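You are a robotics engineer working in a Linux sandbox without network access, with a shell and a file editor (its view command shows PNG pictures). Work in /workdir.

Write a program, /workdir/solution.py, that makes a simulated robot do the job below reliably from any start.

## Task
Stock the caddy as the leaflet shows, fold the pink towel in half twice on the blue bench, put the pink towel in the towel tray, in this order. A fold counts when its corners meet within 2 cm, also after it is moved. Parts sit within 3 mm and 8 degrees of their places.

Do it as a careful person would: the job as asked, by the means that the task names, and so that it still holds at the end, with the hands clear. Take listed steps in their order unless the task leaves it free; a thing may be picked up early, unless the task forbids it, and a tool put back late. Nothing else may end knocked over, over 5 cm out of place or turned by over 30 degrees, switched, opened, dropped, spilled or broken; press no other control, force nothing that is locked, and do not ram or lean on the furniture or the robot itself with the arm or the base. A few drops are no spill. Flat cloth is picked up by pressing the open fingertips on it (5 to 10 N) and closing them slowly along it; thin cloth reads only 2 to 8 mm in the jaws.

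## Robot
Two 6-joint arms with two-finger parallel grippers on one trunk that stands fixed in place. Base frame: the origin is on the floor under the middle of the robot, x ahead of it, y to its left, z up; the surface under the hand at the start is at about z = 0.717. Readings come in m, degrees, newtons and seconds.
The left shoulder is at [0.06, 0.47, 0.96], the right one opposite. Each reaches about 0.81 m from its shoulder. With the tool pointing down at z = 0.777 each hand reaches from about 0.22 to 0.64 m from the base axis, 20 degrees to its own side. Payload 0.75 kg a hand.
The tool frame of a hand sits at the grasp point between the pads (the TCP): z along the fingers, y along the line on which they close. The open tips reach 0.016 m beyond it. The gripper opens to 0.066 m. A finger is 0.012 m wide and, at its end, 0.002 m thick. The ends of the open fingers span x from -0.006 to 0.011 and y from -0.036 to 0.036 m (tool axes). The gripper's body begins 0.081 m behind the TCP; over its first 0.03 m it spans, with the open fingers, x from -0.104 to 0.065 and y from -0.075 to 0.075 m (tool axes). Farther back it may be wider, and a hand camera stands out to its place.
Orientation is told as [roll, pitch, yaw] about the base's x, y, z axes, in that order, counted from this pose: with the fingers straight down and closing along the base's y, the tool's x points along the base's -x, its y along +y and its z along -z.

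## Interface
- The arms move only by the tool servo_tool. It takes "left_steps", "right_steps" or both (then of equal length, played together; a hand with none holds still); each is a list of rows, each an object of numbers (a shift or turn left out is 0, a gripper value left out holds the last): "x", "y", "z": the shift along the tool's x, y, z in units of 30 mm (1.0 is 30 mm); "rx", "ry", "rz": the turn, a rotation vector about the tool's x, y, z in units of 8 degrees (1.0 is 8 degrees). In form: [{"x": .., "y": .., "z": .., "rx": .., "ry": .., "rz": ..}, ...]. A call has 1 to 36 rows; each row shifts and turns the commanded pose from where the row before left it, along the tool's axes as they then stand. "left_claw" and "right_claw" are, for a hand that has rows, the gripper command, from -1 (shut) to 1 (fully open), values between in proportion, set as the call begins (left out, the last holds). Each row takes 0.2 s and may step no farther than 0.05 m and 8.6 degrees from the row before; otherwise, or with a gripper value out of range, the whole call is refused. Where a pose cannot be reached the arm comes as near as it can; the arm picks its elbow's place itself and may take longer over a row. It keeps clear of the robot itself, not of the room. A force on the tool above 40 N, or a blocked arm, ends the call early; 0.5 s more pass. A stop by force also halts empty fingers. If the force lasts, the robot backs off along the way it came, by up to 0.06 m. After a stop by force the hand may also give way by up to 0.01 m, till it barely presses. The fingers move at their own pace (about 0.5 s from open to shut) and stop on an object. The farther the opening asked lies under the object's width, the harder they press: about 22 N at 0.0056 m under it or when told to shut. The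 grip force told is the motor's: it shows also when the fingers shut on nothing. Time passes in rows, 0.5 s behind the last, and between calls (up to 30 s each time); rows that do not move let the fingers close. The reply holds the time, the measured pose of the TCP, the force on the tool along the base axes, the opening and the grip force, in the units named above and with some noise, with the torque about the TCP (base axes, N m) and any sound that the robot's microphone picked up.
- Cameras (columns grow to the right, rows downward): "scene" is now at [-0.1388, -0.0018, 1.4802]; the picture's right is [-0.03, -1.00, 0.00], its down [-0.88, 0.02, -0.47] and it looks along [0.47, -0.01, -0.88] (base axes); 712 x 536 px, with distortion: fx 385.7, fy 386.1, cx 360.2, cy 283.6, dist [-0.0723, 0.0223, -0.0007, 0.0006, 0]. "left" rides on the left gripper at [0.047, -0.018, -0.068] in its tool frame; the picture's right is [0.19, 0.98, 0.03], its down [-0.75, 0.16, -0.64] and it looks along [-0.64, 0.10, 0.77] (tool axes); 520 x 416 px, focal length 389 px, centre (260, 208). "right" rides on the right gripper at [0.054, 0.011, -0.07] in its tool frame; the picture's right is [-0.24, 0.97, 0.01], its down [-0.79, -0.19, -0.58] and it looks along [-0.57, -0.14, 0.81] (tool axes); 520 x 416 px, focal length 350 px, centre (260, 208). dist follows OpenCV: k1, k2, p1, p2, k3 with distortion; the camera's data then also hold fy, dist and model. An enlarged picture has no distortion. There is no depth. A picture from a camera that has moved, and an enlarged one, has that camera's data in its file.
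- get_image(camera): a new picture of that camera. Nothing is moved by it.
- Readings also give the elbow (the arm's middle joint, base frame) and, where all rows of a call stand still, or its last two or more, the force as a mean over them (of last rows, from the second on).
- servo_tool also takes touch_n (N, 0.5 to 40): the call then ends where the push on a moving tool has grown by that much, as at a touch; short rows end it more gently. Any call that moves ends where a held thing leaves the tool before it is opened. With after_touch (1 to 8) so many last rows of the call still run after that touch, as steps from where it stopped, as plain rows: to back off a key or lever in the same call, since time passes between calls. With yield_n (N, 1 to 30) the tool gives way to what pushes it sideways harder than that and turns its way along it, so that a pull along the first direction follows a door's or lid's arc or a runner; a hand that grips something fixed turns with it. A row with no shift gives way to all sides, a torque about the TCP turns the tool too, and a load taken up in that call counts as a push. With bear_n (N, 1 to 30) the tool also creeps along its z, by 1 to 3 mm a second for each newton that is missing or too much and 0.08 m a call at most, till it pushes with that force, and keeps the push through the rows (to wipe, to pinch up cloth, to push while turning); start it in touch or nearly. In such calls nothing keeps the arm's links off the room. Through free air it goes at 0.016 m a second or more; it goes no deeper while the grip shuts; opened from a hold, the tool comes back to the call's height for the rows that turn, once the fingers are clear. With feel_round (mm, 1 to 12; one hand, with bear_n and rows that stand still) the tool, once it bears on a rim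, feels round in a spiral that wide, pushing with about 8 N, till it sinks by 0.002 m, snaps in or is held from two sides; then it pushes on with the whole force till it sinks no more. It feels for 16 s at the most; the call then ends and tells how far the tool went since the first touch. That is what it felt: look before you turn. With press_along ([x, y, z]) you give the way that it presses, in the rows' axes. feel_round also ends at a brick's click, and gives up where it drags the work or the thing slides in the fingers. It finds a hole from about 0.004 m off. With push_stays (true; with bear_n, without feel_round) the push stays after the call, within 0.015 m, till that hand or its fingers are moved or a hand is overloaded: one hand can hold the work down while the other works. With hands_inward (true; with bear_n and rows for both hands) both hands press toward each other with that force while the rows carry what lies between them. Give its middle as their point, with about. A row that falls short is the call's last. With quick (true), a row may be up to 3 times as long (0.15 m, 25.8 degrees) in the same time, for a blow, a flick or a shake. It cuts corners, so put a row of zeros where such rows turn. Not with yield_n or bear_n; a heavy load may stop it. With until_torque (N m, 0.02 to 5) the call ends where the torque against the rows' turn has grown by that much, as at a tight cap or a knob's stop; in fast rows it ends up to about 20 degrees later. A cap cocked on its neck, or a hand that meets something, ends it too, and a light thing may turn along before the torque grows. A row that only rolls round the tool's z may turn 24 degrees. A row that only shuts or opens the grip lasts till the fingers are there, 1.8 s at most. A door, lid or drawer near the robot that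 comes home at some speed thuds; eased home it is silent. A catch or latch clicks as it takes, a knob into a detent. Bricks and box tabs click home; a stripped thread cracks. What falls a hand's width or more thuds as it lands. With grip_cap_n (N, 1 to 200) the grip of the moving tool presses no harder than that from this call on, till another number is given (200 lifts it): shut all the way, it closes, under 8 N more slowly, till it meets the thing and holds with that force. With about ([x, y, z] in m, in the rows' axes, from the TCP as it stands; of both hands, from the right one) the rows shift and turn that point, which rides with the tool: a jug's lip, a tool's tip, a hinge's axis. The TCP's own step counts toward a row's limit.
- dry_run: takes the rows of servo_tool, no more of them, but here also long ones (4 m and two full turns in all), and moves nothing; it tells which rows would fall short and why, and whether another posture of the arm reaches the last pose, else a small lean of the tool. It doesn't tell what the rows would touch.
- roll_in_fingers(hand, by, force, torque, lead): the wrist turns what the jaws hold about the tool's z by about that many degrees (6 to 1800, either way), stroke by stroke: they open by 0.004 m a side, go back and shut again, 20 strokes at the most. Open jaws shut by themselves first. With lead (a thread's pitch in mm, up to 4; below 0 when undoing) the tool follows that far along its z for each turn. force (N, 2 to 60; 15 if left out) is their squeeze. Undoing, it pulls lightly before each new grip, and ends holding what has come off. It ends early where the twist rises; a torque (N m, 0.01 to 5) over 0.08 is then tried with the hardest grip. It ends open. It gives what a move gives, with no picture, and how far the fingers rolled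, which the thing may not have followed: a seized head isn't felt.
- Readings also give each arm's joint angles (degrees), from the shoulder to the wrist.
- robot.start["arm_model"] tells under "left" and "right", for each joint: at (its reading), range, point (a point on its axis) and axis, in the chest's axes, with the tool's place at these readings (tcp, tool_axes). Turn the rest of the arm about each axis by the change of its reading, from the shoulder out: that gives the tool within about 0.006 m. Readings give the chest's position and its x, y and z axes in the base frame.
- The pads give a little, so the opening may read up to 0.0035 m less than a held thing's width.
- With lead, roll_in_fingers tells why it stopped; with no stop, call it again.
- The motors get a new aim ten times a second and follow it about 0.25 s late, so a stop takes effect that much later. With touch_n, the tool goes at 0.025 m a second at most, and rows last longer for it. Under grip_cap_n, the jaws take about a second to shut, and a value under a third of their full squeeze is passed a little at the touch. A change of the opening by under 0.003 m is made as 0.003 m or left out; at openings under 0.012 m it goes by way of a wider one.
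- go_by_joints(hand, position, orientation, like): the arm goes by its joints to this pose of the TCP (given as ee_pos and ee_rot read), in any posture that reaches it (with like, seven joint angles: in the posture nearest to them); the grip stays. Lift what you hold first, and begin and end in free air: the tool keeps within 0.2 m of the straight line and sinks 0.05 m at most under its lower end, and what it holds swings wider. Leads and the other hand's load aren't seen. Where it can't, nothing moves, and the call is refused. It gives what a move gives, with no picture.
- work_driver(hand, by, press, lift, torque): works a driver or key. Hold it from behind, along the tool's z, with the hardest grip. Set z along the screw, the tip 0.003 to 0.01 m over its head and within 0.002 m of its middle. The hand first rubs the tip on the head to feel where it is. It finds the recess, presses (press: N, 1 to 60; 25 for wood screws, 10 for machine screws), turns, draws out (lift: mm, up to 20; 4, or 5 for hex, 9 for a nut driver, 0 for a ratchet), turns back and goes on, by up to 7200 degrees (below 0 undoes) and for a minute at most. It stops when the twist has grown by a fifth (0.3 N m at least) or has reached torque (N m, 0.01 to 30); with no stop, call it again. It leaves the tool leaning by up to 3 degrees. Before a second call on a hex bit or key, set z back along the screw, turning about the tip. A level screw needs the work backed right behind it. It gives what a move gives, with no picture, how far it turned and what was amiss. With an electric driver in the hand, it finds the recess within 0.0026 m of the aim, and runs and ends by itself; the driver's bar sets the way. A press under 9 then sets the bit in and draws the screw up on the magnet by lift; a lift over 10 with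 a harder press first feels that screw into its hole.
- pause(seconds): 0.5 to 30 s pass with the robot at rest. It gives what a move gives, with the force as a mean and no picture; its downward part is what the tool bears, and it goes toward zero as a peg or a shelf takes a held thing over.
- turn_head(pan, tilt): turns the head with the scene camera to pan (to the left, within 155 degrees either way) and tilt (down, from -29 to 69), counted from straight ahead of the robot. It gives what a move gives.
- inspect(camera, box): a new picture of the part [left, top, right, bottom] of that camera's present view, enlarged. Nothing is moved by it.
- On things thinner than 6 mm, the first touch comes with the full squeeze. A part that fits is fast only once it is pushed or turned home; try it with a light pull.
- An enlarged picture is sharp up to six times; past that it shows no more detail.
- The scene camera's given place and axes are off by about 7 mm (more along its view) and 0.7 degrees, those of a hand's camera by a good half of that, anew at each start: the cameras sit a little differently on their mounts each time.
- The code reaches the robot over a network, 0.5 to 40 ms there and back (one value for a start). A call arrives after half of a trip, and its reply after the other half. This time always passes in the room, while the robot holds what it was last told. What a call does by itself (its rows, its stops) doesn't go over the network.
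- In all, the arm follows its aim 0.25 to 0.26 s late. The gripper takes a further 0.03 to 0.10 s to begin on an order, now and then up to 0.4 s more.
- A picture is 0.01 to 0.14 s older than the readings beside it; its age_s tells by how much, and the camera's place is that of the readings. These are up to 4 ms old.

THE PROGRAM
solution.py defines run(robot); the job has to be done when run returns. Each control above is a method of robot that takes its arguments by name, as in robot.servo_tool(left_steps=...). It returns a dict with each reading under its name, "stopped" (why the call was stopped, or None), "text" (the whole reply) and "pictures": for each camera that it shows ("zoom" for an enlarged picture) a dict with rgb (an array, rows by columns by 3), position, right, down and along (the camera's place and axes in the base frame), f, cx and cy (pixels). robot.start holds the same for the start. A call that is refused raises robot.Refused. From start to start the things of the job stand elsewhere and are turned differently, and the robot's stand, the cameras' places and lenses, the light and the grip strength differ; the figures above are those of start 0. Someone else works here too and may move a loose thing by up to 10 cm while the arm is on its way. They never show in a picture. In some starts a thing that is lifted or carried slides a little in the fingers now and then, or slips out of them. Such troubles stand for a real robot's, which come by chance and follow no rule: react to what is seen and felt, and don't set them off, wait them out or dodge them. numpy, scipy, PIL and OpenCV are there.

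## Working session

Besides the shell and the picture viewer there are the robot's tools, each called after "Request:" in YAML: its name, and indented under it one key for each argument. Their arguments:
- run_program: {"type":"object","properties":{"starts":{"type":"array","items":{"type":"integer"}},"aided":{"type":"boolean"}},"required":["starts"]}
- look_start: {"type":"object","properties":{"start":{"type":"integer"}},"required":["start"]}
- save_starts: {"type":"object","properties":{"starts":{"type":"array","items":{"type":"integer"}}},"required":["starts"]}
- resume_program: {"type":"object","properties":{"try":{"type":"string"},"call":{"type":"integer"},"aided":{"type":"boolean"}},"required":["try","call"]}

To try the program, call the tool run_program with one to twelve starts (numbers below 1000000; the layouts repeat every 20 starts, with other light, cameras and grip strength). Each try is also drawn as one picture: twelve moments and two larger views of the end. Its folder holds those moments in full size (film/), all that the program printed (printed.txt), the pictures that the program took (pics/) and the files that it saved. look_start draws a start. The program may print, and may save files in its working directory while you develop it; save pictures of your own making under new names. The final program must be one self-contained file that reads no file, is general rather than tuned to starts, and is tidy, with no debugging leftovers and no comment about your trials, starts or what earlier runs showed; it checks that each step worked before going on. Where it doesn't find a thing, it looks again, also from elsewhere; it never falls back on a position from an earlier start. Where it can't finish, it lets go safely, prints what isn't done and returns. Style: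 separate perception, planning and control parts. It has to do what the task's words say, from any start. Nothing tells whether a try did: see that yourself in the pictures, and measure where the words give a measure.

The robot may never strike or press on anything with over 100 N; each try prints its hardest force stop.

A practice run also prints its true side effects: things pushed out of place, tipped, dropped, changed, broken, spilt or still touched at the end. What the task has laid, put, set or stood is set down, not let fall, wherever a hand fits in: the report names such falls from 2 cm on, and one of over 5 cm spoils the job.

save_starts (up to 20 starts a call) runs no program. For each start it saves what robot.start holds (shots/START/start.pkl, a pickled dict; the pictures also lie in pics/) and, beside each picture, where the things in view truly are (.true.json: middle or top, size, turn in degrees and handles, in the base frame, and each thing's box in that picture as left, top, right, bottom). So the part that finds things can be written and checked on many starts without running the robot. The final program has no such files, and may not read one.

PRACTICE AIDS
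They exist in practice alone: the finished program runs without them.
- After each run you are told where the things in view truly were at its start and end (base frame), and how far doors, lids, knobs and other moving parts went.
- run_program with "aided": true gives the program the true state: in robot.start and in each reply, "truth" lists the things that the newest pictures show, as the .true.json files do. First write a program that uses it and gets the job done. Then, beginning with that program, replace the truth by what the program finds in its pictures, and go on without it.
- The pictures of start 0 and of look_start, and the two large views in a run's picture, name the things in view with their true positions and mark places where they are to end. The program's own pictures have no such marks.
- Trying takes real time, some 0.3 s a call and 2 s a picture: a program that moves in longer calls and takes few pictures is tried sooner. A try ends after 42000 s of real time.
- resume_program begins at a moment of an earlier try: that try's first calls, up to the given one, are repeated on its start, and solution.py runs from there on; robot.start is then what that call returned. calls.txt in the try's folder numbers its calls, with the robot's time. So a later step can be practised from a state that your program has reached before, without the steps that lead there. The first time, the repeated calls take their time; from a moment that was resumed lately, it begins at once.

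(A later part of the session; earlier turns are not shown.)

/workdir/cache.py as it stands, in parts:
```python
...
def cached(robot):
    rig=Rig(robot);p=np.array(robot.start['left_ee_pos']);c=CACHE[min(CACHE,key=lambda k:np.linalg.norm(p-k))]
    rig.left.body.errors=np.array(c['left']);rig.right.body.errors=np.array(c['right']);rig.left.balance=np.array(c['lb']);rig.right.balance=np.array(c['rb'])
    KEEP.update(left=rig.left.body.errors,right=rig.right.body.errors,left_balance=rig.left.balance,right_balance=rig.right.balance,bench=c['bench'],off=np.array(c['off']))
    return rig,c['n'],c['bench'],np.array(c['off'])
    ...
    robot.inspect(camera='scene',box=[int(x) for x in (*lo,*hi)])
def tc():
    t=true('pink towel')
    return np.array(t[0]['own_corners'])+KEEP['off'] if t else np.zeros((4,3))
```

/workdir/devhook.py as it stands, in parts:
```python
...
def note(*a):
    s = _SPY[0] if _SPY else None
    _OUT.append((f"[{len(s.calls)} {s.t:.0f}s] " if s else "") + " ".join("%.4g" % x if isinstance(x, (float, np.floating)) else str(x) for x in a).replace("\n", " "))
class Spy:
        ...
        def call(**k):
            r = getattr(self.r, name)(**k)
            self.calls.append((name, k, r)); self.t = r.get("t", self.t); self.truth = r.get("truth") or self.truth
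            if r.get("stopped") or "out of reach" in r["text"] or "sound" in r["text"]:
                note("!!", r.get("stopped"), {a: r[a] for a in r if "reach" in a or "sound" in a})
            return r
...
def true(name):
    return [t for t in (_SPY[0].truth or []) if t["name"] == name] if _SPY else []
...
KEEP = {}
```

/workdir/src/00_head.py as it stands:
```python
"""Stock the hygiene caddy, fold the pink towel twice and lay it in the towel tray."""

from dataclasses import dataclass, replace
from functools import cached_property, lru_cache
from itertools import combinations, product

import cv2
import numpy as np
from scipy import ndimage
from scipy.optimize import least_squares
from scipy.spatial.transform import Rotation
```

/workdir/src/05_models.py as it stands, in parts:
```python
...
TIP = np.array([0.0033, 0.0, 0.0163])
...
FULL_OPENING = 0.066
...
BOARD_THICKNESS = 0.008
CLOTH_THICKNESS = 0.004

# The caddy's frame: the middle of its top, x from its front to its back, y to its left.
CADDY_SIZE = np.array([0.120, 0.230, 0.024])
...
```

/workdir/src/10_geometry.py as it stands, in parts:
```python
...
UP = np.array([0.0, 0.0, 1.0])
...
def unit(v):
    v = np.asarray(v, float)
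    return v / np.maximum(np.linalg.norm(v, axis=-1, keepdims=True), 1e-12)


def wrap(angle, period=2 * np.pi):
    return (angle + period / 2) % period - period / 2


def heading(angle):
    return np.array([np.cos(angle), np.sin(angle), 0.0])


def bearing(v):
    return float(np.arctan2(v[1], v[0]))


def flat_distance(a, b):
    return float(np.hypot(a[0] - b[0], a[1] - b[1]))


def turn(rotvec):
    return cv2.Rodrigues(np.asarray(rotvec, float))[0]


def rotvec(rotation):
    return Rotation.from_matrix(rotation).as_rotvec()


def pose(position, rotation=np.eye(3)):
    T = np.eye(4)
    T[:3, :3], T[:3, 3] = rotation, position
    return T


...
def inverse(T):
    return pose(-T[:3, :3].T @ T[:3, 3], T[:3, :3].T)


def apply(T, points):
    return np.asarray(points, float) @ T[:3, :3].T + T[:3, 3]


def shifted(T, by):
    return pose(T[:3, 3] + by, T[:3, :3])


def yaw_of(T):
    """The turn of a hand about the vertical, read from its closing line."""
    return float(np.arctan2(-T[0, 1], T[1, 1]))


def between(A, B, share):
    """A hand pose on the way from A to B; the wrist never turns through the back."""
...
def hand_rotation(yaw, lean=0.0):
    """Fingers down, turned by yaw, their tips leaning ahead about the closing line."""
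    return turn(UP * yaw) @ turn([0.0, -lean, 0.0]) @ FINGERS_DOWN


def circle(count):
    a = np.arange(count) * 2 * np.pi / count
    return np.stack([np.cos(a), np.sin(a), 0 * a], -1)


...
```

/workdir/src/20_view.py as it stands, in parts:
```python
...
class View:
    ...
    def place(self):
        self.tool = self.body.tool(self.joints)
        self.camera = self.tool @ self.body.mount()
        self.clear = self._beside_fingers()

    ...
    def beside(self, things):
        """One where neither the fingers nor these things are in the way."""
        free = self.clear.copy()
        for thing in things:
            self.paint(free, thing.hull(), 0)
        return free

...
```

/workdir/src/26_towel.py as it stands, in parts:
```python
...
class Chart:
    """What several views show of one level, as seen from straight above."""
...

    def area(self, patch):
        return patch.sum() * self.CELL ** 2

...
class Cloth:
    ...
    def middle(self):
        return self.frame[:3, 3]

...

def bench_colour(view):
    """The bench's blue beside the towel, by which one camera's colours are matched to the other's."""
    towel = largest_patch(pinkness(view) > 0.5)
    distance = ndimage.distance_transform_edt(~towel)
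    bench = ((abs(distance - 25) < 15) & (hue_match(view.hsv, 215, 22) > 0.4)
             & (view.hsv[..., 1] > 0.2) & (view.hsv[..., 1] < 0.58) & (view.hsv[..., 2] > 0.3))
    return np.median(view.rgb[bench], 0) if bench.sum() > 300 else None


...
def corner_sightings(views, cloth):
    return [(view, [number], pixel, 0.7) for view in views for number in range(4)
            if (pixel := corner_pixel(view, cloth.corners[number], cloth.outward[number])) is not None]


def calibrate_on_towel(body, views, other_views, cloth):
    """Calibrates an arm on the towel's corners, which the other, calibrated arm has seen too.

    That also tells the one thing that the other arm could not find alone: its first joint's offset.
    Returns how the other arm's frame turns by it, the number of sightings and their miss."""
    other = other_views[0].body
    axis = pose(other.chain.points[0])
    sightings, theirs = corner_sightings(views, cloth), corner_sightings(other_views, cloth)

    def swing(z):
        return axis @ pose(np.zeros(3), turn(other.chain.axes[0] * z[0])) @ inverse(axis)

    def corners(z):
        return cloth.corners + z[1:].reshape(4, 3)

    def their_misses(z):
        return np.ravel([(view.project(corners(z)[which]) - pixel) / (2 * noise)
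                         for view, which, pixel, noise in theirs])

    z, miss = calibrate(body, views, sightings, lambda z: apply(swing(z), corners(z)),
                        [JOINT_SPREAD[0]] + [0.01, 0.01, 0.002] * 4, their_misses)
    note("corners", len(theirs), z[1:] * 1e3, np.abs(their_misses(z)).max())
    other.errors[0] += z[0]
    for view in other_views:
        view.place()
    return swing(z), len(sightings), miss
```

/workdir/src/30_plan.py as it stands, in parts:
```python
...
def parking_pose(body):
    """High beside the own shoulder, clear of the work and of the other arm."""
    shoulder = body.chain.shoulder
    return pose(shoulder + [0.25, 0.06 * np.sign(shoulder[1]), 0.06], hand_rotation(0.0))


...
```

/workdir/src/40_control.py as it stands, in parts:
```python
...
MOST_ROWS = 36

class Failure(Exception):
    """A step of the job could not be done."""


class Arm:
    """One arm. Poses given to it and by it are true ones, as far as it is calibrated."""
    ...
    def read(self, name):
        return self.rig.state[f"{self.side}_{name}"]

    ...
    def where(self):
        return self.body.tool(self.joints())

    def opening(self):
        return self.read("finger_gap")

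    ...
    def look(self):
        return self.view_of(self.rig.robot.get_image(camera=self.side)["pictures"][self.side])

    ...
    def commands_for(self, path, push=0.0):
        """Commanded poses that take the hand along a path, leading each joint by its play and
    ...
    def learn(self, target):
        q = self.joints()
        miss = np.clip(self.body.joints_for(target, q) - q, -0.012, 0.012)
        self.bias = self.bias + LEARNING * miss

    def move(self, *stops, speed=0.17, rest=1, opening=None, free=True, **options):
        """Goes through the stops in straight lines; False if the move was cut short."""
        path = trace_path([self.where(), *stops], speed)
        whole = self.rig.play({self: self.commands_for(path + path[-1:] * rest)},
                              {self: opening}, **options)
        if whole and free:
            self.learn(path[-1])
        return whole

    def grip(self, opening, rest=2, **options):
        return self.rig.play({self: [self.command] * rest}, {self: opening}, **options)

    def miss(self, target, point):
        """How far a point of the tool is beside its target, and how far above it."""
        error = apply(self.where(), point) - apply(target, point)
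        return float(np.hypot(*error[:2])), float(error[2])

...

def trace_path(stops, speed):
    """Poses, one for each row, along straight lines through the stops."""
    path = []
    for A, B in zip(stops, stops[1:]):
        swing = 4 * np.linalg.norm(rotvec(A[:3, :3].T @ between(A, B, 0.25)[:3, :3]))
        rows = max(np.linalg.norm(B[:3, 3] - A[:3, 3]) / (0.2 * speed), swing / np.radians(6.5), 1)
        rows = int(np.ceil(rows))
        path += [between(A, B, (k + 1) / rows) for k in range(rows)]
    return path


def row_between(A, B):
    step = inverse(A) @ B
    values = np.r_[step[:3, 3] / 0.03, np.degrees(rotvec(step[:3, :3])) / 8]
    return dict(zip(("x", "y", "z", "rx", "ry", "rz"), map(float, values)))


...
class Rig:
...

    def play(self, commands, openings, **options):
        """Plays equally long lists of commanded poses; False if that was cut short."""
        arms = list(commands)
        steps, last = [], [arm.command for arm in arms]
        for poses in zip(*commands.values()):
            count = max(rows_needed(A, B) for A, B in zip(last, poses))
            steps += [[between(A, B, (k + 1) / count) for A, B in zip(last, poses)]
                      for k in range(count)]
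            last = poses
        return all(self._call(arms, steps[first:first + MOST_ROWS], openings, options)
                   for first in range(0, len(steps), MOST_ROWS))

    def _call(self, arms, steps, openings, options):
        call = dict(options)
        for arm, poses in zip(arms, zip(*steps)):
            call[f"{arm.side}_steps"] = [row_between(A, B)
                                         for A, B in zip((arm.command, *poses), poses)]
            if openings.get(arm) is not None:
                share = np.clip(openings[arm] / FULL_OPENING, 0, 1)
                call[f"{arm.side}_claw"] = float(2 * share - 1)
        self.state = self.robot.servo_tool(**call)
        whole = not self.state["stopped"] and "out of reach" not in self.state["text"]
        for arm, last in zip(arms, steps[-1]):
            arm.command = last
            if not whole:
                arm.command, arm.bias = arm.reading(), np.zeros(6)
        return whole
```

View /workdir/tmp/m.png

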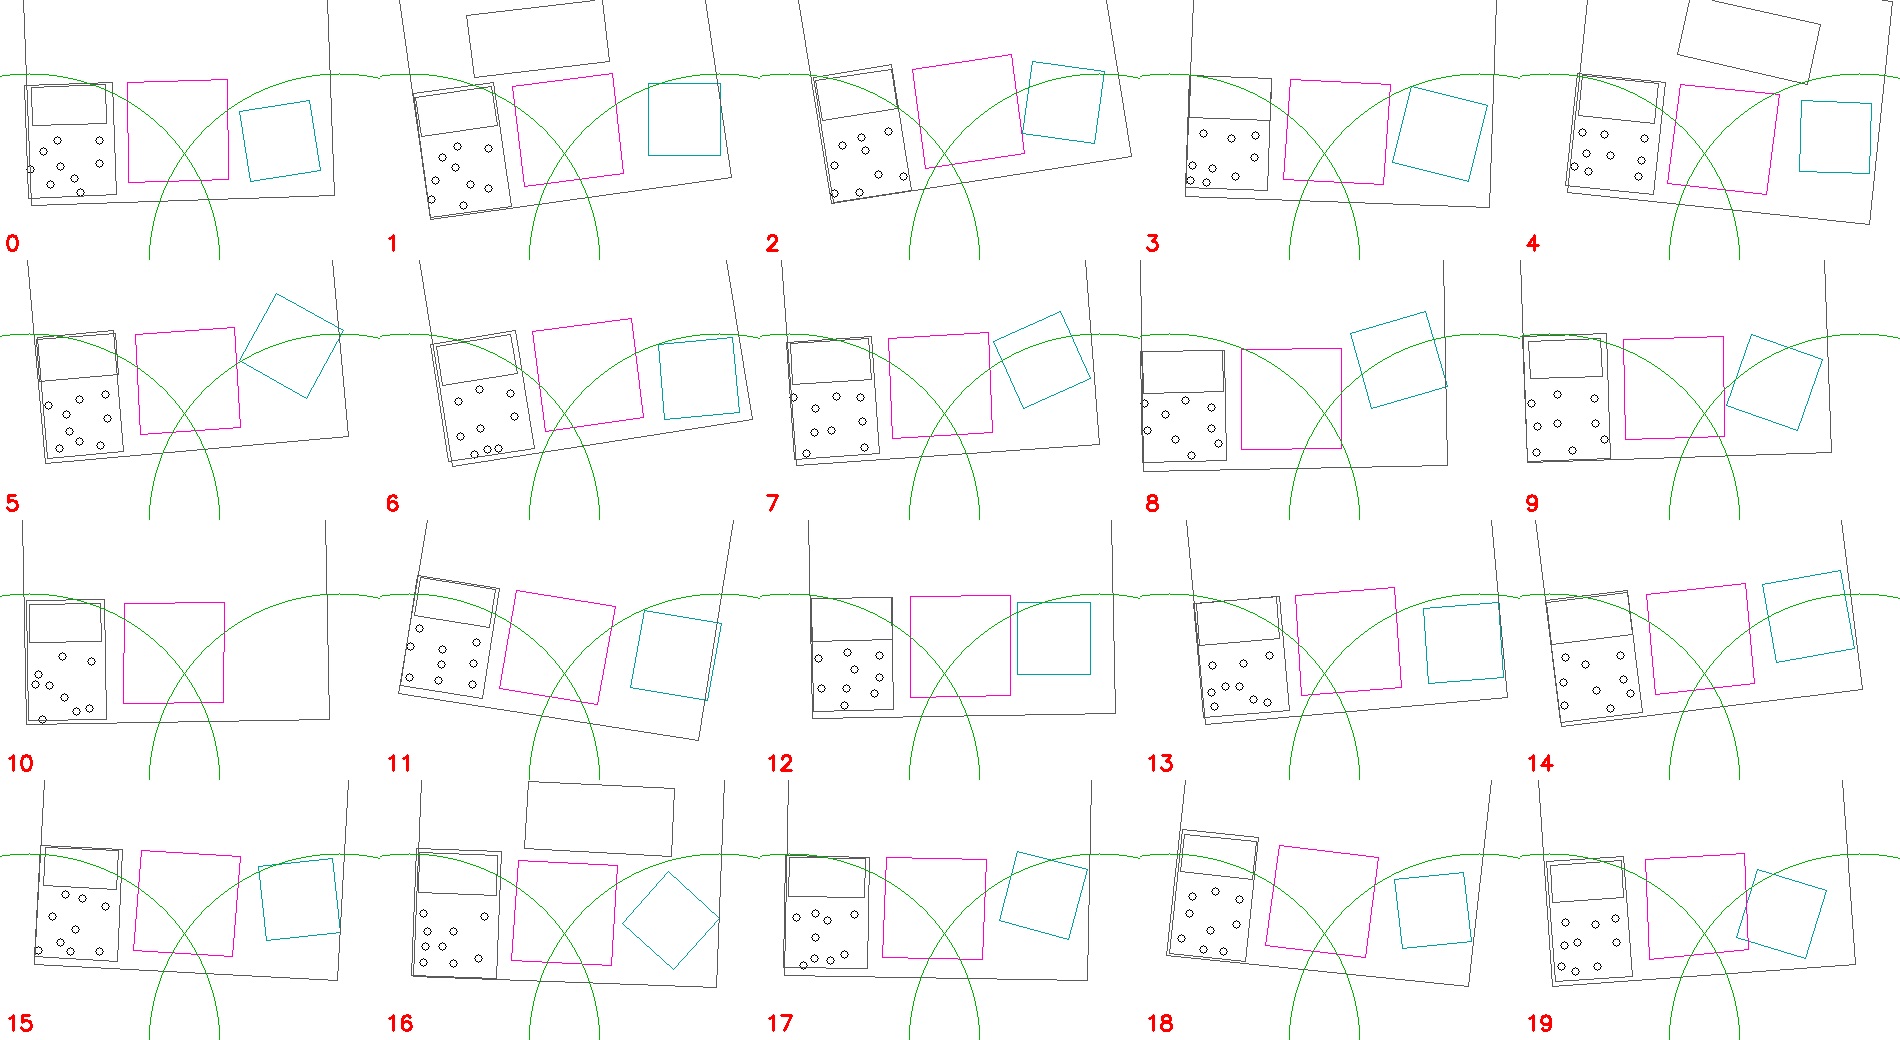

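```bash
cd /workdir && python3 - <<'E'
import re
p='src/40_control.py';s=open(p).read()
old=s[s.index('    def move(self, *stops'):s.index('    def grip(')]
s=s.replace(old,'''    def move(self, *stops, **options):
        """Goes through the stops in straight lines; False if the move was cut short."""
        return self.rig.move({self: stops}, **options)

''')
s=s.replace('''    def play(self, commands, openings, **options):''','''    def move(self, stops, speed=0.17, rest=1, opening=None, pushes=None, free=True, **options):
        """Takes each arm through its stops, all in the same time; False if that was cut short."""
        arms = list(stops)
        paths = trace_paths([[arm.where(), *stops[arm]] for arm in arms], speed)
        whole = self.play({arm: arm.commands_for(path + path[-1:] * rest, pushes[arm] if pushes else 0.0)
                           for arm, path in zip(arms, paths)}, opening, **options)
        if whole and free and not pushes:
            for arm in arms:
                arm.learn(stops[arm][-1])
        return whole

    def grip(self, arms, opening, rest=2, **options):
        return self.play({arm: [arm.command] * rest for arm in arms}, opening, **options)

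    def play(self, commands, opening, **options):''')
s=s.replace("steps[first:first + MOST_ROWS], openings, options)","steps[first:first + MOST_ROWS], opening, options)").replace("def _call(self, arms, steps, openings, options)","def _call(self, arms, steps, opening, options)")
s=s.replace("""            if openings.get(arm) is not None:
                share = np.clip(openings[arm] / FULL_OPENING, 0, 1)
                call[f"{arm.side}_claw"] = float(2 * share - 1)""","""            if opening is not None:
                call[f"{arm.side}_claw"] = float(2 * np.clip(opening / FULL_OPENING, 0, 1) - 1)""")
s=s.replace("return self.rig.play({self: [self.command] * rest}, {self: opening}, **options)","return self.rig.grip([self], opening, rest, **options)")
old=s[s.index('def trace_path('):s.index('def row_between')]
s=s.replace(old,'''def rows_for(A, B, speed):
    swing = 4 * np.linalg.norm(rotvec(A[:3, :3].T @ between(A, B, 0.25)[:3, :3]))
    return max(np.linalg.norm(B[:3, 3] - A[:3, 3]) / (0.2 * speed), swing / np.radians(6.5), 1)


def trace_paths(ways, speed):
    """For each list of stops the poses, one for each row, along straight lines through them."""
    legs = [list(zip(stops, stops[1:])) for stops in ways]
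    counts = np.ceil(np.max([[rows_for(A, B, speed) for A, B in way] for way in legs], 0)).astype(int)
    return [[between(A, B, (k + 1) / rows) for (A, B), rows in zip(way, counts) for k in range(rows)]
            for way in legs]


''')
open(p,'w').write(s)

p='src/26_towel.py';s=open(p).read()
old=s[s.index('    def area(self, patch)'):s.index('def bench_colour')]
s=s.replace(old,'''    def outline(self, likeness):
        """The largest patch of one look, or None."""
        patch = self.patch(likeness)
        if patch.sum() < 300:
            return None
        return Outline(self.grid[patch],
                       self.grid[ndimage.binary_dilation(patch, iterations=3) & ~self.known & ~patch])


# The ways out of a rectangle to its corners: near left, near right, far right, far left.
DIAGONALS = np.array([[-1.0, 1, 0], [-1, -1, 0], [1, -1, 0], [1, 1, 0]])


class Outline:
    """A flat thing: the points that it covers, those beside it that no view showed, and the
    least rectangle round it, whose x points more or less ahead."""

    def __init__(self, points, unseen):
        self.points, self.unseen = points, unseen
        angle = np.radians(cv2.minAreaRect(np.float32(points[:, :2]))[2])
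        self.yaw = wrap(angle, np.pi / 2)
        rotation = turn(UP * self.yaw)
        local = points @ rotation
        self.middle = rotation @ (local.max(0) + local.min(0)) / 2
        self.frame = pose(self.middle, rotation)
        self.ahead, self.left = rotation.T[:2]
        self.size = np.ptp(local, axis=0)[:2]
        self.fullness = len(points) * Chart.CELL ** 2 / self.size.prod()
        self.outward = unit(DIAGONALS @ rotation.T)
        self.corners = points[np.argmax(points @ self.outward.T, 0)]

    def edge(self, start, way, band=0.012):
        """Where a line from this point, along this way, leaves the thing for good."""
        offsets = self.points - start
        reaches = np.sort(offsets[np.abs(offsets @ np.cross(UP, way)) < band] @ way)
        outermost = round(band / Chart.CELL)
        return start + way * (reaches[-outermost] if len(reaches) > 4 * outermost else np.nan)

    def shows(self, point):
        """Whether the outline is seen at this point, rather than cut off by a view's end."""
        return np.isfinite(point).all() and np.sum(np.linalg.norm(self.unseen - point, axis=1) < 0.008) < 12

    def distance_to(self, points):
        """How far points are beside the rectangle; negative inside it."""
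        beyond = np.abs(apply(inverse(self.frame), points)[..., :2]) - self.size / 2
        return np.linalg.norm(np.maximum(beyond, 0), axis=-1) + np.minimum(beyond.max(-1), 0)


''')
open(p,'w').write(s)
E
cat > src/32_plan_towel.py <<'E'

# ======================================================================
# Planning: the folds and the way into the tray
# ======================================================================

@dataclass(frozen=True)
class Pinch:
    """How an edge of the towel is pinched up: the opening, how far inside the edge the hand stands,
    the pressed layers' height, the press in newtons, and the least gap that tells a whole hold."""
    opening: float
    inset: float
    height: float
    press: float
    least_gap: float

    @property
    def flap(self):
        """The length of cloth that is gathered between the fingers."""
        return self.inset + self.opening / 2


CORNER_PINCH = Pinch(0.050, 0.018, 0.004, 7.0, 0.002)
END_PINCH = Pinch(0.050, 0.025, 0.005, 9.0, 0.0068)
SPINE_PINCH = Pinch(0.066, 0.020, 0.009, 8.0, 0.0068)
# How far from the towel's side its corners are pinched.
CORNER_MARGIN = 0.014
# The first fold lays the upper layer this far to the left: as the inner layer of the second fold
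# it has the shorter way round, and would else stand out at the other end.
LAYER_LEAD = 0.012


def tips_at(point, yaw):
    rotation = hand_rotation(yaw)
    return pose(point - rotation @ TIP, rotation)


def at_height(point, height):
    return np.array([point[0], point[1], height])


def tilted(T, rotation_vector):
    """The hand's pose, turned about its fingertips."""
    tips = apply(T, TIP)
    return pose(tips, turn(rotation_vector)) @ pose(-tips) @ T


def reaching(body, T, level=False):
    """The pose, its fingers leaning out as little as the arm needs to reach it.

    If the tips are to stay level, they lean only about their closing line."""
    axis = np.cross(heading(bearing(T[:3, 3] - body.chain.shoulder)), UP)
    if level:
        axis = T[:3, 1] * np.sign(T[:3, 1] @ axis)
    for lean in np.radians(np.arange(0, 46, 3)):
        if body.reaches(tilted(T, axis * lean)):
            return tilted(T, axis * lean)
    raise Failure("a place is out of reach")


def fold_way(body, end, yaw, way, stations):
    """Hand poses that bring the fingertips to the end of a fold that goes this way.

    Each station tells how far they are short of the end, and how far above it."""
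    return [reaching(body, tips_at(end - short * way + UP * above, yaw)) for short, above in stations]


def margin_clear_of(tray, corner, ahead, inward):
    """How far from its side a corner has to be pinched for the fingers to miss the tray."""
    line = corner + np.linspace(-0.01, CORNER_PINCH.flap, 8)[:, None] * ahead
    for margin in np.arange(CORNER_MARGIN, 0.1, 0.004):
        if tray.distance_to(line + margin * inward).min() > 0.017:
            break
    return margin


def shift_clear_of(tray, cloth):
    """How far the towel has to go to the left for its near half to lie clear of the tray."""
    side = apply(cloth.frame, [[x, -cloth.size[1] / 2, 0] for x in np.linspace(-0.17, 0.01, 20)])
    return float(np.clip(0.02 - tray.distance_to(side).min(), 0.0, 0.05))


def way_into_tray(body, bundle, tray, floor, lift=0.06):
    """Hand poses that draw the folded towel by its spine over the rim, to lie square in the tray."""
    straight = bearing(tray.middle - bundle.middle) + np.pi / 2
    yaw = straight + wrap(tray.yaw - straight, np.pi / 2)
    way = heading(yaw - np.pi / 2)
    end = at_height(tray.middle, floor) + 0.04 * way
    return fold_way(body, end, yaw, way, ((0.08, lift), (0.02, 0.05), (0.0, 0.025)))

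E
cat > src/52_folding.py <<'E'

# Looks at the open towel: the target beside its middle, then distance, yaw, lean and roll.
LEFT_TOWEL_LOOKS = ((0, 0, 0.42, -75, 10, 0), (-0.1, 0.1, 0.30, -10, -20, 0),
                    (0.15, 0.15, 0.30, -30, 15, 0), (-0.1, -0.1, 0.35, -60, 15, 0))
RIGHT_TOWEL_LOOKS = ((0, 0, 0.40, 10, -15, 0), (-0.1, -0.15, 0.28, -30, -20, 0),
                     (-0.15, -0.05, 0.28, 70, -10, 0), (0.15, -0.15, 0.26, 30, 20, 0),
                     (0.1, 0.1, 0.42, 45, 20, -15), (-0.15, 0.15, 0.30, 70, 20, 0),
                     (0, 0, 0.36, 100, 5, 15), (-0.05, -0.1, 0.33, 35, -30, -10))
FULL_GRIP = 200


class Folding:
    """Folds the towel, first away from the robot with both hands, then to the left with the right
    hand, which also draws it into the tray."""

    def __init__(self, rig, bench, parts):
        self.rig, self.left, self.right = rig, rig.left, rig.right
        self.bench, self.parts = bench, parts
        self.cloth = self.tray = self.width = None

    def look_at(self, arm, target, *how):
        view = look_at(arm, target, *how, self.bench + 0.13)
        view.clear = view.beside(self.parts)
        return view

    def survey(self, arm, likeness, near, above):
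        """The whole outline of the towel or the tray, from as many looks as that takes."""
        target, views, outline = at_height(near, self.bench + above), [], None
        elsewhere = target + 0.16 * circle(5)
        for count in range(7):
            outward = np.degrees(bearing(target - arm.body.chain.shoulder))
            views.append(self.look_at(arm, target, 0.36, outward + (-35, 30, 0)[count % 3], -22, 0))
            outline = Chart(views, target[2]).outline(likeness)
            if outline is None:
                target = elsewhere[count % 5]
            elif len(outline.unseen) > 10:
                target = outline.unseen[len(outline.unseen) // 2]
            elif count:
                break
            else:
                target = outline.middle
        if outline is None:
            raise Failure("the towel or its tray was not found")
        note("survey", len(views), mm(outline.middle), mm(outline.size), np.degrees(outline.yaw), outline.fullness)
        return outline

    def find_cloth(self, layers):
        self.cloth = self.survey(self.right, pinkness, self.cloth.middle, 0.003 * layers)

    def find_tray(self):
        near = self.tray.middle if self.tray else self.cloth.middle - 0.32 * self.cloth.left
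        self.tray = self.survey(self.right, tealness, near, TRAY_RIM)

    def measure(self):
        """Finds the towel with the left arm, and calibrates the right arm on its corners."""
        left, right, level = self.left, self.right, self.bench + 0.003
        between_arms = (left.body.chain.shoulder + right.body.chain.shoulder) / 2 + [0.4, 0.05, 0]
        for _ in range(3):
            cloth = self.survey(left, pinkness, between_arms, 0.003)
            theirs = [self.look_at(left, apply(cloth.frame, [x, y, 0]), *how)
                      for x, y, *how in LEFT_TOWEL_LOOKS]
            left.move(parking_pose(left.body))
            colours = bench_colour(theirs[0]), bench_colour(self.look_at(right, cloth.middle, 0.4, 40, -5, 0))
            if all(colour is not None for colour in colours):
                right.balance = right.balance * colours[0] / colours[1]
            views = [self.look_at(right, apply(cloth.frame, [x, y, 0]), *how)
                     for x, y, *how in RIGHT_TOWEL_LOOKS]
            if calibrate_on_towel(right.body, views, theirs, cloth):
                self.cloth = Chart(views, level).outline(pinkness)
                self.width = np.linalg.norm(self.cloth.corners[2] - self.cloth.corners[3]) + 0.003
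                KEEP.update(left=left.body.errors, right=right.body.errors, right_balance=right.balance, bench=self.bench)
                return self.find_tray()
        raise Failure("the towel could not be measured")

    def check_hold(self, arms, pinch):
        if any(arm.opening() < pinch.least_gap for arm in arms):
            raise Failure("the towel is not in the hand")

    def pinch(self, hands, pinch):
        """Presses the open fingertips on the cloth at these poses, and shuts them slowly along it."""
        def lifted(height):
            return {arm: [shifted(hand, UP * height)] for arm, hand in hands.items()}

        for height, speed in ((0.05, 0.12), (0.02, 0.06), (0.007, 0.03)):
            self.rig.move(lifted(height), speed, opening=pinch.opening, grip_cap_n=FULL_GRIP)
        pushes = dict.fromkeys(hands, pinch.press)
        for _ in range(3):
            self.rig.move(lifted(0.0), 0.03, rest=2, pushes=pushes)
            lacking = {arm: max(pinch.press - arm.read("force")[2], 0.0) for arm in hands}
            note("press", [(arm.read("force")[2], mm(apply(arm.where(), TIP) - apply(hands[arm], TIP))) for arm in hands])
            if max(lacking.values()) < 1.0:
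                break
            pushes = {arm: pushes[arm] + min(lacking[arm], 4.0) for arm in hands}
        for share in (0.75, 0.5, 0.25, 0.0):
            self.rig.grip(hands, share * pinch.opening)
        self.rig.move(lifted(0.015), 0.03, rest=2, opening=0.0)
        note("gap", [arm.opening() for arm in hands])
        self.check_hold(hands, pinch)

    def carry(self, stops, pinch, speed=0.06, rest=1):
        """Takes the held cloth through the stops, one at a time."""
        for poses in zip(*stops.values()):
            for _ in range(2):
                whole = self.rig.move({arm: [T] for arm, T in zip(stops, poses)}, speed, rest)
                self.check_hold(stops, pinch)
                if whole:
                    break

    def edge_in(self, views, layers, start, way, band=0.012):
        """Where these views show the towel's edge, from a point in it along a way."""
        outline = Chart(views, self.bench + CLOTH_THICKNESS * layers).outline(pinkness)
        if outline:
            edge = outline.edge(at_height(start, outline.middle[2]), way, band)
            if outline.shows(edge):
                return at_height(edge, self.bench)
        raise Failure("the towel is not where it was")

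    def fold_away(self):
        cloth, pinch = self.cloth, CORNER_PINCH
        ahead, sides = cloth.ahead, {self.left: 1, self.right: -1}
        yaws = {arm: cloth.yaw - side * np.pi / 2 for arm, side in sides.items()}
        corners = dict(zip(sides, cloth.corners))
        self.rig.move({arm: [tips_at(corners[arm] + 0.015 * ahead + 0.05 * side * cloth.left + UP * 0.13, yaws[arm])]
                       for arm, side in sides.items()}, rest=4, opening=FULL_OPENING)
        points, margins = {}, {}
        for arm, side in sides.items():
            views, outward = [arm.look()], side * cloth.left
            front = self.edge_in(views, 1, corners[arm] - 0.025 * outward, -ahead)
            corner = self.edge_in(views, 1, front + 0.025 * ahead, outward) - 0.025 * ahead
            note("corner", mm(corner - corners[arm]), mm(corner - tc()[(1 - side) // 2]))
            if flat_distance(corner, corners[arm]) > 0.015:
                raise Failure("the towel is not where it was")
            margins[arm] = margin_clear_of(self.tray, corner, ahead, -outward)
            points[arm] = corner + pinch.inset * ahead - margins[arm] * outward
        hands = {arm: tips_at(points[arm] + UP * pinch.height, yaws[arm]) for arm in sides}
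        self.pinch(hands, pinch)
        aside = shift_clear_of(self.tray, cloth) * cloth.left
        self.carry({arm: [shifted(hand, aside + 0.05 * ahead + UP * 0.1), shifted(hand, aside + 0.02 * ahead + UP * 0.21)]
                    for arm, hand in hands.items()}, pinch, 0.08, 3)
        ends = {}
        views = {arm: [arm.look()] for arm in sides}
        for arm, side in sides.items():
            outward = side * cloth.left
            truth = at_height(tc()[(5 + side) // 2], self.bench)
            try:
                far = self.edge_in(views[arm], 1, corners[arm] + aside - 0.07 * outward, ahead, 0.02)
                other = self.edge_in(views[arm], 1, corners[arm] + aside - 0.27 * outward, ahead, 0.02)
                across = self.edge_in(views[arm], 1, other - 0.016 * ahead, -outward)
                note("far", mm((far - truth) @ ahead), "other", mm((other - tc()[(5 - side) // 2]) @ ahead), mm((across - tc()[(5 - side) // 2]) @ cloth.left), "moved", mm((truth - corners[arm] - aside) @ cloth.frame[:3, :3]))
            except Failure:
                note("far edge unseen")
            ends[arm] = truth - (pinch.flap - 0.002) * ahead - (margins[arm] - 0.003) * outward + LAYER_LEAD * cloth.left

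        def way(*stations):
            return {arm: fold_way(arm.body, ends[arm], yaws[arm], ahead, stations) for arm in sides}

        self.carry(way((0.115, 0.129), (0.055, 0.074), (0.0, 0.018)), pinch)
        self.rig.move(way((0.0, 0.018)), rest=4, opening=0.04)
        self.rig.move(way((0.0, 0.13)), 0.07, opening=FULL_OPENING)
        note("FOLD1", mm((tc()[[0, 1]] - tc()[[3, 2]]) @ cloth.frame[:3, :3]))
        self.left.move(parking_pose(self.left.body))
        self.find_cloth(2)

    def pinch_right_edge(self, pinch, layers):
        """Pinches the middle of the cloth's right edge; the point on the bench where that was."""
        arm, cloth = self.right, self.cloth
        expected = at_height(cloth.edge(cloth.middle + 0.003 * cloth.ahead, -cloth.left), self.bench)
        arm.move(reaching(arm.body, tips_at(expected - 0.06 * cloth.ahead + UP * 0.11, cloth.yaw)),
                 rest=4, opening=FULL_OPENING)
        edge = self.edge_in([arm.look()], layers, expected, -cloth.left, 0.03)
        note("edge", mm((edge - expected) @ cloth.left), mm((edge - tc()[2]) @ cloth.frame[:3, :3]))
        if flat_distance(edge, expected) > 0.012:
            raise Failure("the towel is not where it was")
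        point = edge + pinch.inset * cloth.left
        self.pinch({arm: reaching(arm.body, tips_at(point + UP * pinch.height, cloth.yaw), True)}, pinch)
        return point

    def fold_left(self):
        arm, cloth, pinch = self.right, self.cloth, END_PINCH
        point = self.pinch_right_edge(pinch, 2)
        self.carry({arm: fold_way(arm.body, point, cloth.yaw, cloth.left, ((-0.04, 0.105), (0.0, 0.185)))},
                   pinch, 0.08, 3)
        views = [arm.look(), self.look_at(self.left, cloth.middle + 0.02 * cloth.left, 0.4, -70, 8, 0)]
        for view in views:
            try:
                far = self.edge_in([view], 2, point + 0.03 * cloth.ahead, cloth.left, 0.03)
                side = self.edge_in([view], 2, far - 0.02 * cloth.left, cloth.ahead)
                note("end", mm((far - tc()[[0, 3]]) @ cloth.left), mm((side - tc()[[0, 3]]) @ cloth.ahead), mm((tc()[3] - point) @ cloth.frame[:3, :3]))
            except Failure:
                note("end unseen")
        end = at_height(tc()[0], self.bench) - 0.072 * cloth.ahead - (pinch.flap - 0.002) * cloth.left

        def way(*stations):
            return {arm: fold_way(arm.body, end, cloth.yaw, cloth.left, stations)}

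        c0 = tc()[3]
        for station in ((0.10, 0.135), (0.05, 0.087), (0.003, 0.042), (0.0, 0.028)):
            self.carry(way(station), pinch)
            note("slid", mm(tc()[3] - c0))
        self.left.look()
        self.rig.move(way((-0.0145, 0.028)), 0.04, 0, opening=0.037)
        self.rig.move(way((-0.029, 0.028)), 0.04, 0, opening=FULL_OPENING)
        self.rig.move(way((-0.06, 0.036), (-0.07, 0.12)), 0.05)
        note("FOLD2", gap4(cloth.ahead))
        self.left.move(parking_pose(self.left.body))
        self.find_cloth(4)

    def put_in_tray(self):
        arm, pinch = self.right, SPINE_PINCH
        self.find_tray()
        point = self.pinch_right_edge(pinch, 3)
        lift = KEEP.get("lift", 0.06)
        stops = way_into_tray(arm.body, self.cloth, self.tray, self.bench + TRAY_FLOOR, lift)
        self.carry({arm: [reaching(arm.body, tips_at(point + UP * (lift + 0.003), self.cloth.yaw)), *stops]}, pinch, 0.05)
        arm.grip(0.05, rest=4)
        arm.move(reaching(arm.body, shifted(stops[-1], UP * 0.1)), speed=0.06, opening=FULL_OPENING)
        note("LAID", gap4(heading(yaw_of(stops[-1]))))
        self.cloth = self.survey(arm, pinkness, self.tray.middle, 0.016)
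        note("in tray", mm(apply(inverse(pose(self.tray.middle, turn(UP * yaw_of(stops[-1])))), self.cloth.middle)), mm(self.tray.distance_to(self.cloth.points).max()))

E
python3 - <<'E'
p='/workdir/src/26_towel.py';s=open(p).read()
s=s.replace('''    Returns how the other arm's frame turns by it, the number of sightings and their miss."""''','''    False if the corners were not seen well enough."""''')
s=s.replace('''corner_sightings(other_views, cloth)

''','''corner_sightings(other_views, cloth)
    note("sightings", len(sightings), len(theirs))
    if len(sightings) < 6 or len(theirs) < 3:
        return False

''')
s=s.replace('''    note("corners", len(theirs), z[1:] * 1e3, np.abs(their_misses(z)).max())
    other.errors[0] += z[0]
    for view in other_views:
        view.place()
    return swing(z), len(sightings), miss''','''    note("corners", miss, z[1:] * 1e3, np.abs(their_misses(z)).max())
    if miss > 2.5:
        body.errors = np.zeros(12)
        return False
    other.errors[0] += z[0]
    return True''')
open(p,'w').write(s)
p='/workdir/src/40_control.py';s=open(p).read()
f='''class Failure(Exception):
    """A step of the job could not be done."""


'''
s=s.replace(f,'');open(p,'w').write(s)
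open('/workdir/src/00_head.py','a').write('\n'+f[:-1])
p='/workdir/src/05_models.py';s=open(p).read()
s=s.replace("CLOTH_THICKNESS = 0.004\n","CLOTH_THICKNESS = 0.004\nTRAY_FLOOR, TRAY_RIM = 0.004, 0.019\n");open(p,'w').write(s)
s=open('/workdir/cache.py').read();s=s[:s.index('def tc')];open('/workdir/cache.py','w').write(s)
open('/workdir/devhook.py','a').write('''def tc():
    t=true('pink towel')
    if t: KEEP['tc']=np.array(t[0]['own_corners'])+KEEP.get('off',0)
    return KEEP.get('tc',np.zeros((4,3))).copy()
def mm(x): return np.round(np.nan_to_num(np.asarray(x))*1e3).astype(int).tolist()
def gap4(X):
    c=tc();d=(c[[0,1,2]]-c[3])@np.array([X,np.cross(UP,X),UP]).T
    return 'x',mm(d[:,0]),'y',mm(d[:,1]),'xy',mm(max(np.linalg.norm((a-b)[:2]) for a in c for b in c)),'3d',mm(max(np.linalg.norm(a-b) for a in c for b in c))
''')
E
cat > ex10.py <<'E'
def run(robot):
    rig,n,bench,off=cached(robot);L,R=rig.left,rig.right
    KEEP['lift']={0:.085,14:.11,16:.085,19:.06,2:.11,13:.06}[n]
    F=Folding(rig,bench,[]);L.move(parking_pose(L.body))
    F.cloth=F.survey(R,pinkness,[.47,0,0],.003);F.find_tray();note(true('towel tray')[-1:])
    F.fold_away();F.fold_left();F.put_in_tray()
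E
./build.sh "cache.py ex10.py"
```

```text
(no output)
```

Request:
run_program:
  starts: [0,2,19]
  aided: true

```text
start 0: the program ran to its end; ended at 161 s after 93 calls; force stops 0; side effects: none; picture: runs/020_start0/film.png
truly, at the start (base frame, m): mouthwash beaker middle [0.434, 0.26, 0.76], turned -88.0 degrees; polish tub middle [0.4, 0.427, 0.746], turned 99.0 degrees; brushing timer middle [0.434, 0.386, 0.76], turned 143.0 degrees; microbrush tube middle [0.345, 0.469, 0.757], turned -87.0 degrees; mixing pot middle [0.302, 0.408, 0.743], turned -8.0 degrees; mixing pot middle [0.276, 0.317, 0.743], turned 96.0 degrees; varnish bottle middle [0.354, 0.378, 0.755], turned -130.0 degrees; varnish bottle middle [0.366, 0.258, 0.755], turned -88.0 degrees; floss dispenser middle [0.32, 0.334, 0.748], turned 26.0 degrees; pink towel middle [0.467, 0.018, 0.72], its own corners [[0.307, 0.171, 0.72], [0.315, -0.131, 0.721], [0.619, -0.129, 0.72], [0.611, 0.174, 0.72]], 100% lying open; blue bench top [0.592, 0.018, 0.717], turned -88.0 degrees; towel tray top [0.433, -0.288, 0.721], turned -81.0 degrees; hygiene set-up board middle [0.435, 0.347, 0.721], turned -88.0 degrees; hygiene caddy middle [0.541, 0.351, 0.737], turned -88.0 degrees; towel tray middle [0.433, -0.288, 0.728], turned -81.0 degrees
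truly, at the end (base frame, m): mouthwash beaker middle [0.434, 0.26, 0.76], turned -88.0 degrees; polish tub middle [0.4, 0.427, 0.746], turned 99.0 degrees; brushing timer middle [0.434, 0.386, 0.76], turned 143.0 degrees; microbrush tube middle [0.345, 0.469, 0.757], turned -87.0 degrees; mixing pot middle [0.302, 0.408, 0.743], turned -8.0 degrees; mixing pot middle [0.276, 0.317, 0.743], turned 96.0 degrees; varnish bottle middle [0.354, 0.378, 0.755], turned -130.0 degrees; varnish bottle middle [0.366, 0.258, 0.755], turned -88.0 degrees; floss dispenser middle [0.32, 0.334, 0.748], turned 26.0 degrees; pink towel middle [0.43, -0.287, 0.734], its own corners [[0.492, -0.208, 0.73], [0.485, -0.202, 0.735], [0.495, -0.227, 0.741], [0.496, -0.211, 0.724]], 27% lying open; blue bench top [0.592, 0.018, 0.717], turned -88.0 degrees; towel tray top [0.433, -0.288, 0.721], turned -81.0 degrees; towel tray middle [0.433, -0.288, 0.728], turned -81.0 degrees; hygiene set-up board middle [0.435, 0.347, 0.721], turned -88.0 degrees; hygiene caddy middle [0.541, 0.351, 0.737], turned -88.0 degrees

start 2: the program ran to its end; ended at 163 s after 93 calls; force stops 0; side effects: none; picture: runs/020_start2/film.png
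truly, at the start (base frame, m): mouthwash beaker middle [0.462, 0.171, 0.756], turned -81.0 degrees; polish tub middle [0.42, 0.311, 0.741], turned -125.0 degrees; brushing timer middle [0.359, 0.335, 0.755], turned -26.0 degrees; microbrush tube middle [0.331, 0.201, 0.752], turned 96.0 degrees; mixing pot middle [0.278, 0.26, 0.738], turned 50.0 degrees; mixing pot middle [0.325, 0.126, 0.738], turned -14.0 degrees; varnish bottle middle [0.403, 0.24, 0.75], turned 178.0 degrees; varnish bottle middle [0.442, 0.253, 0.75], turned -169.0 degrees; floss dispenser middle [0.273, 0.335, 0.743], turned 2.0 degrees; pink towel middle [0.527, -0.074, 0.714], its own corners [[0.349, 0.058, 0.714], [0.394, -0.241, 0.715], [0.694, -0.202, 0.714], [0.65, 0.097, 0.714]], 100% lying open; blue bench top [0.651, -0.059, 0.712], turned -81.0 degrees; towel tray top [0.549, -0.36, 0.716], turned -98.0 degrees; hygiene set-up board middle [0.455, 0.249, 0.716], turned -81.0 degrees; hygiene caddy middle [0.573, 0.267, 0.732], turned -81.0 degrees
truly, at the end (base frame, m): mouthwash beaker middle [0.462, 0.171, 0.756], turned -81.0 degrees; polish tub middle [0.42, 0.311, 0.741], turned -125.0 degrees; brushing timer middle [0.359, 0.335, 0.755], turned -26.0 degrees; microbrush tube middle [0.331, 0.201, 0.752], turned 96.0 degrees; mixing pot middle [0.278, 0.26, 0.738], turned 50.0 degrees; mixing pot middle [0.325, 0.126, 0.738], turned -14.0 degrees; varnish bottle middle [0.403, 0.24, 0.75], turned 178.0 degrees; varnish bottle middle [0.442, 0.253, 0.75], turned -169.0 degrees; floss dispenser middle [0.273, 0.335, 0.743], turned 2.0 degrees; pink towel middle [0.554, -0.352, 0.727], its own corners [[0.639, -0.297, 0.724], [0.637, -0.289, 0.729], [0.637, -0.324, 0.736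], [0.629, -0.297, 0.718]], 27% lying open; blue bench top [0.651, -0.059, 0.712], turned -81.0 degrees; towel tray top [0.549, -0.36, 0.716], turned -98.0 degrees; towel tray middle [0.549, -0.36, 0.722], turned -98.0 degrees; hygiene set-up board middle [0.455, 0.249, 0.716], turned -81.0 degrees

start 19: the program ran to its end; ended at 154 s after 93 calls; force stops 0; side effects: none; picture: runs/020_start19/film.png
truly, at the start (base frame, m): mouthwash beaker middle [0.439, 0.272, 0.769], turned -86.0 degrees; polish tub middle [0.357, 0.426, 0.755], turned -86.0 degrees; brushing timer middle [0.423, 0.332, 0.768], turned -26.0 degrees; microbrush tube middle [0.427, 0.421, 0.766], turned -171.0 degrees; mixing pot middle [0.295, 0.433, 0.753], turned -43.0 degrees; mixing pot middle [0.28, 0.393, 0.753], turned 55.0 degrees; varnish bottle middle [0.369, 0.385, 0.764], turned -30.0 degrees; varnish bottle middle [0.368, 0.267, 0.764], turned -86.0 degrees; floss dispenser middle [0.295, 0.326, 0.757], turned 139.0 degrees; pink towel middle [0.483, 0.021, 0.732], its own corners [[0.317, 0.167, 0.731], [0.347, -0.133, 0.737], [0.638, -0.121, 0.731], [0.62, 0.181, 0.731]], 100% lying open; blue bench top [0.607, 0.025, 0.728], turned -86.0 degrees; towel tray top [0.454, -0.232, 0.732], turned -107.0 degrees; hygiene set-up board middle [0.439, 0.349, 0.732], turned -86.0 degrees; towel tray middle [0.454, -0.232, 0.738], turned -107.0 degrees; hygiene caddy middle [0.552, 0.357, 0.747], turned -86.0 degrees
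truly, at the end (base frame, m): mouthwash beaker middle [0.439, 0.272, 0.769], turned -86.0 degrees; polish tub middle [0.357, 0.426, 0.755], turned -86.0 degrees; brushing timer middle [0.423, 0.332, 0.768], turned -26.0 degrees; microbrush tube middle [0.427, 0.421, 0.766], turned -171.0 degrees; mixing pot middle [0.295, 0.433, 0.753], turned -43.0 degrees; mixing pot middle [0.28, 0.393, 0.753], turned 55.0 degrees; varnish bottle middle [0.369, 0.385, 0.764], turned -30.0 degrees; varnish bottle middle [0.368, 0.267, 0.764], turned -86.0 degrees; floss dispenser middle [0.295, 0.326, 0.757], turned 139.0 degrees; pink towel middle [0.45, -0.228, 0.744], its own corners [[0.54, -0.181, 0.741], [0.535, -0.172, 0.746], [0.53, -0.192, 0.752], [0.54, -0.182, 0.735]], 26% lying open; blue bench top [0.607, 0.025, 0.728], turned -86.0 degrees; towel tray top [0.454, -0.232, 0.732], turned -107.0 degrees; towel tray middle [0.454, -0.232, 0.738], turned -107.0 degrees; hygiene set-up board middle [0.439, 0.349, 0.732], turned -86.0 degrees; hygiene caddy middle [0.552, 0.357, 0.747], turned -86.0 degrees
```

```bash
cd /workdir && for s in 0 2 19; do echo == $s; cat runs/020_start$s/out.txt | grep -v -e 'held thing'| cut -c1-150; done
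```

```text
== 0
[5 7s] survey 2 [465, 17, 720] [316, 311] 0.2908 0.9295
[9 15s] survey 2 [434, -289, 736] [218, 218] 8.881 0.9918
[9 15s] [{'name': 'towel tray', 'centre': [0.433, -0.288, 0.728], 'size': [0.216, 0.216, 0.021], 'yaw': -81.0, 'tilt': 0, 'foot_top_z': [0.717, 0.738]
[11 20s] corner [1, 0, -3] [1, -2, -3]
[12 20s] corner [-3, 0, -3] [1, -2, -4]
[16 26s] press [(8.7, [1, 1, -1]), (5.8, [-2, -3, -3])]
[17 27s] press [(4.1, [1, 2, -1]), (3.0, [-2, -3, -2])]
[18 28s] press [(4.7, [1, 2, -1]), (2.8, [-1, -2, -2])]
[23 40s] gap [0.0045, 0.004]
[27 46s] far edge unseen
[27 46s] far edge unseen
[32 57s] FOLD1 [[-5, 12, 6], [6, 13, 8]]
[37 67s] survey 2 [381, 27, 723] [158, 321] -2.573 0.9111
[39 71s] edge -1 [-65, 0, -3]
[43 76s] press [(10.9, [-1, -2, -2])]
[48 84s] gap [0.0111]
[53 92s] end [0, 11] [2, -3] [78, 137, 3]
[53 92s] end [-4, 7] [3, -1] [78, 137, 3]
[54 94s] slid [0, 0, 0]
[55 96s] slid [0, 0, 0]
[56 98s] slid [0, 1, 0]
[57 99s] slid [0, 1, 0]
[61 104s] FOLD2 ('x', [-4, -11, -14], 'y', [11, 21, 5], 'xy', 23, '3d', 25)
[66 112s] survey 2 [385, -34, 729] [153, 165] 1.273 0.9277
[72 124s] survey 3 [433, -290, 736] [217, 220] 8.746 0.9902
[74 127s] edge 0 [-62, -143, -20]
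[78 133s] press [(10.4, [0, -1, -1])]
[83 141s] gap [0.0099]
[89 155s] LAID ('x', [-3, -10, -3], 'y', [4, 11, -16], 'xy', 27, '3d', 28)
[93 161s] survey 2 [429, -291, 733] [152, 158] 6.34 0.904
[93 161s] in tray [-5, 0, -3] -28
[93 161s] wall 336 cpu 3.822
== 2
[9 14s] survey 4 [531, -72, 716] [316, 311] 7.199 0.9297
[13 21s] survey 2 [552, -359, 732] [230, 231] -8.746 0.9892
[13 21s] [{'name': 'towel tray', 'centre': [0.549, -0.36, 0.722], 'size': [0.23, 0.23, 0.02], 'yaw': -98.0, 'tilt': 0, 'foot_top_z': [0.711, 0.732]}]
[15 25s] corner [0, -2, -3] [1, -2, -1]
[16 25s] corner [-3, -1, -3] [-2, 0, -2]
[20 31s] press [(7.9, [-2, 3, -2]), (7.3, [-2, 0, -2])]
[25 47s] gap [0.0043, 0.0049]
[29 52s] far edge unseen
[29 52s] far edge unseen
[34 63s] FOLD1 [[-3, 10, 5], [8, 14, 7]]
[39 74s] survey 2 [439, -46, 719] [161, 318] 6.729 0.8944
[41 78s] edge -1 [-64, 3, -1]
[45 83s] press [(11.9, [-3, -1, -1])]
[50 90s] gap [0.01]
[55 99s] end [1, 11] [-2, -3] [92, 130, 1]
[55 99s] end [-3, 6] [0, -1] [92, 130, 1]
[56 101s] slid [0, 1, 0]
[57 103s] slid [0, 1, 0]
[58 105s] slid [0, 1, 0]
[59 106s] slid [0, 1, 0]
[63 111s] FOLD2 ('x', [-2, -11, -14], 'y', [9, 21, 3], 'xy', 24, '3d', 25)
[68 120s] survey 2 [467, -113, 725] [152, 168] 12.3 0.9113
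[72 127s] survey 2 [552, -359, 732] [230, 231] -8.427 0.9916
[74 129s] edge 0 [-65, -141, -19]
[78 135s] press [(10.4, [0, 1, 0])]
[83 142s] gap [0.0088]
[89 158s] LAID ('x', [10, 7, 12], 'y', [1, 9, -26], 'xy', 35, '3d', 36)
[93 163s] survey 2 [557, -352, 729] [156, 163] -14.04 0.8832
[93 163s] in tray [4, 8, -3] -29
[93 163s] wall 357.3 cpu 4.348
== 19
[5 8s] survey 2 [483, 16, 728] [315, 307] 2.088 0.9181
[11 18s] survey 3 [451, -236, 744] [218, 218] -17.15 0.9741
[11 18s] [{'name': 'towel tray', 'centre': [0.454, -0.232, 0.738], 'size': [0.217, 0.217, 0.021], 'yaw': -107.0, 'tilt': 0, 'foot_top_z': [0.728, 0.74
[13 23s] corner [1, -1, -3] [2, -2, -6]
[14 23s] corner [-5, 10, -3] [-7, 10, -12]
[18 29s] press [(10.1, [1, 4, 0]), (9.3, [0, 1, 0])]
[23 36s] gap [0.0041, 0.0041]
[27 42s] far edge unseen
[27 42s] far edge unseen
[32 53s] FOLD1 [[-2, 6, 7], [5, 11, 4]]
[37 63s] survey 2 [400, 61, 731] [157, 315] 3.945 0.9159
[39 66s] edge -1 [-67, 1, -6]
[43 72s] press [(10.3, [-1, -2, -2])]
[48 79s] gap [0.0113]
[53 87s] end unseen
[53 87s] end [-1, 5] [2, 0] [81, 135, 6]
[54 89s] slid [0, 1, 0]
[55 91s] slid [0, 0, 0]
[56 93s] slid [0, 1, 0]
[57 94s] slid [0, 1, 0]
[61 100s] FOLD2 ('x', [-2, -9, -10], 'y', [6, 16, -1], 'xy', 18, '3d', 21)
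[66 108s] survey 2 [416, 0, 737] [158, 160] 5.528 0.9123
[72 119s] survey 3 [451, -236, 744] [219, 218] -17.1 0.993
[74 122s] edge -1 [-61, -142, -23]
[78 128s] press [(8.9, [-1, 0, -1])]
[83 135s] gap [0.0085]
[89 148s] LAID ('x', [0, -8, -7], 'y', [1, 8, -12], 'xy', 21, '3d', 22)
[93 154s] survey 2 [443, -233, 741] [151, 157] -16.39 0.8995
[93 154s] in tray [-9, 1, -3] -24
[93 154s] wall 345.5 cpu 3.993
```

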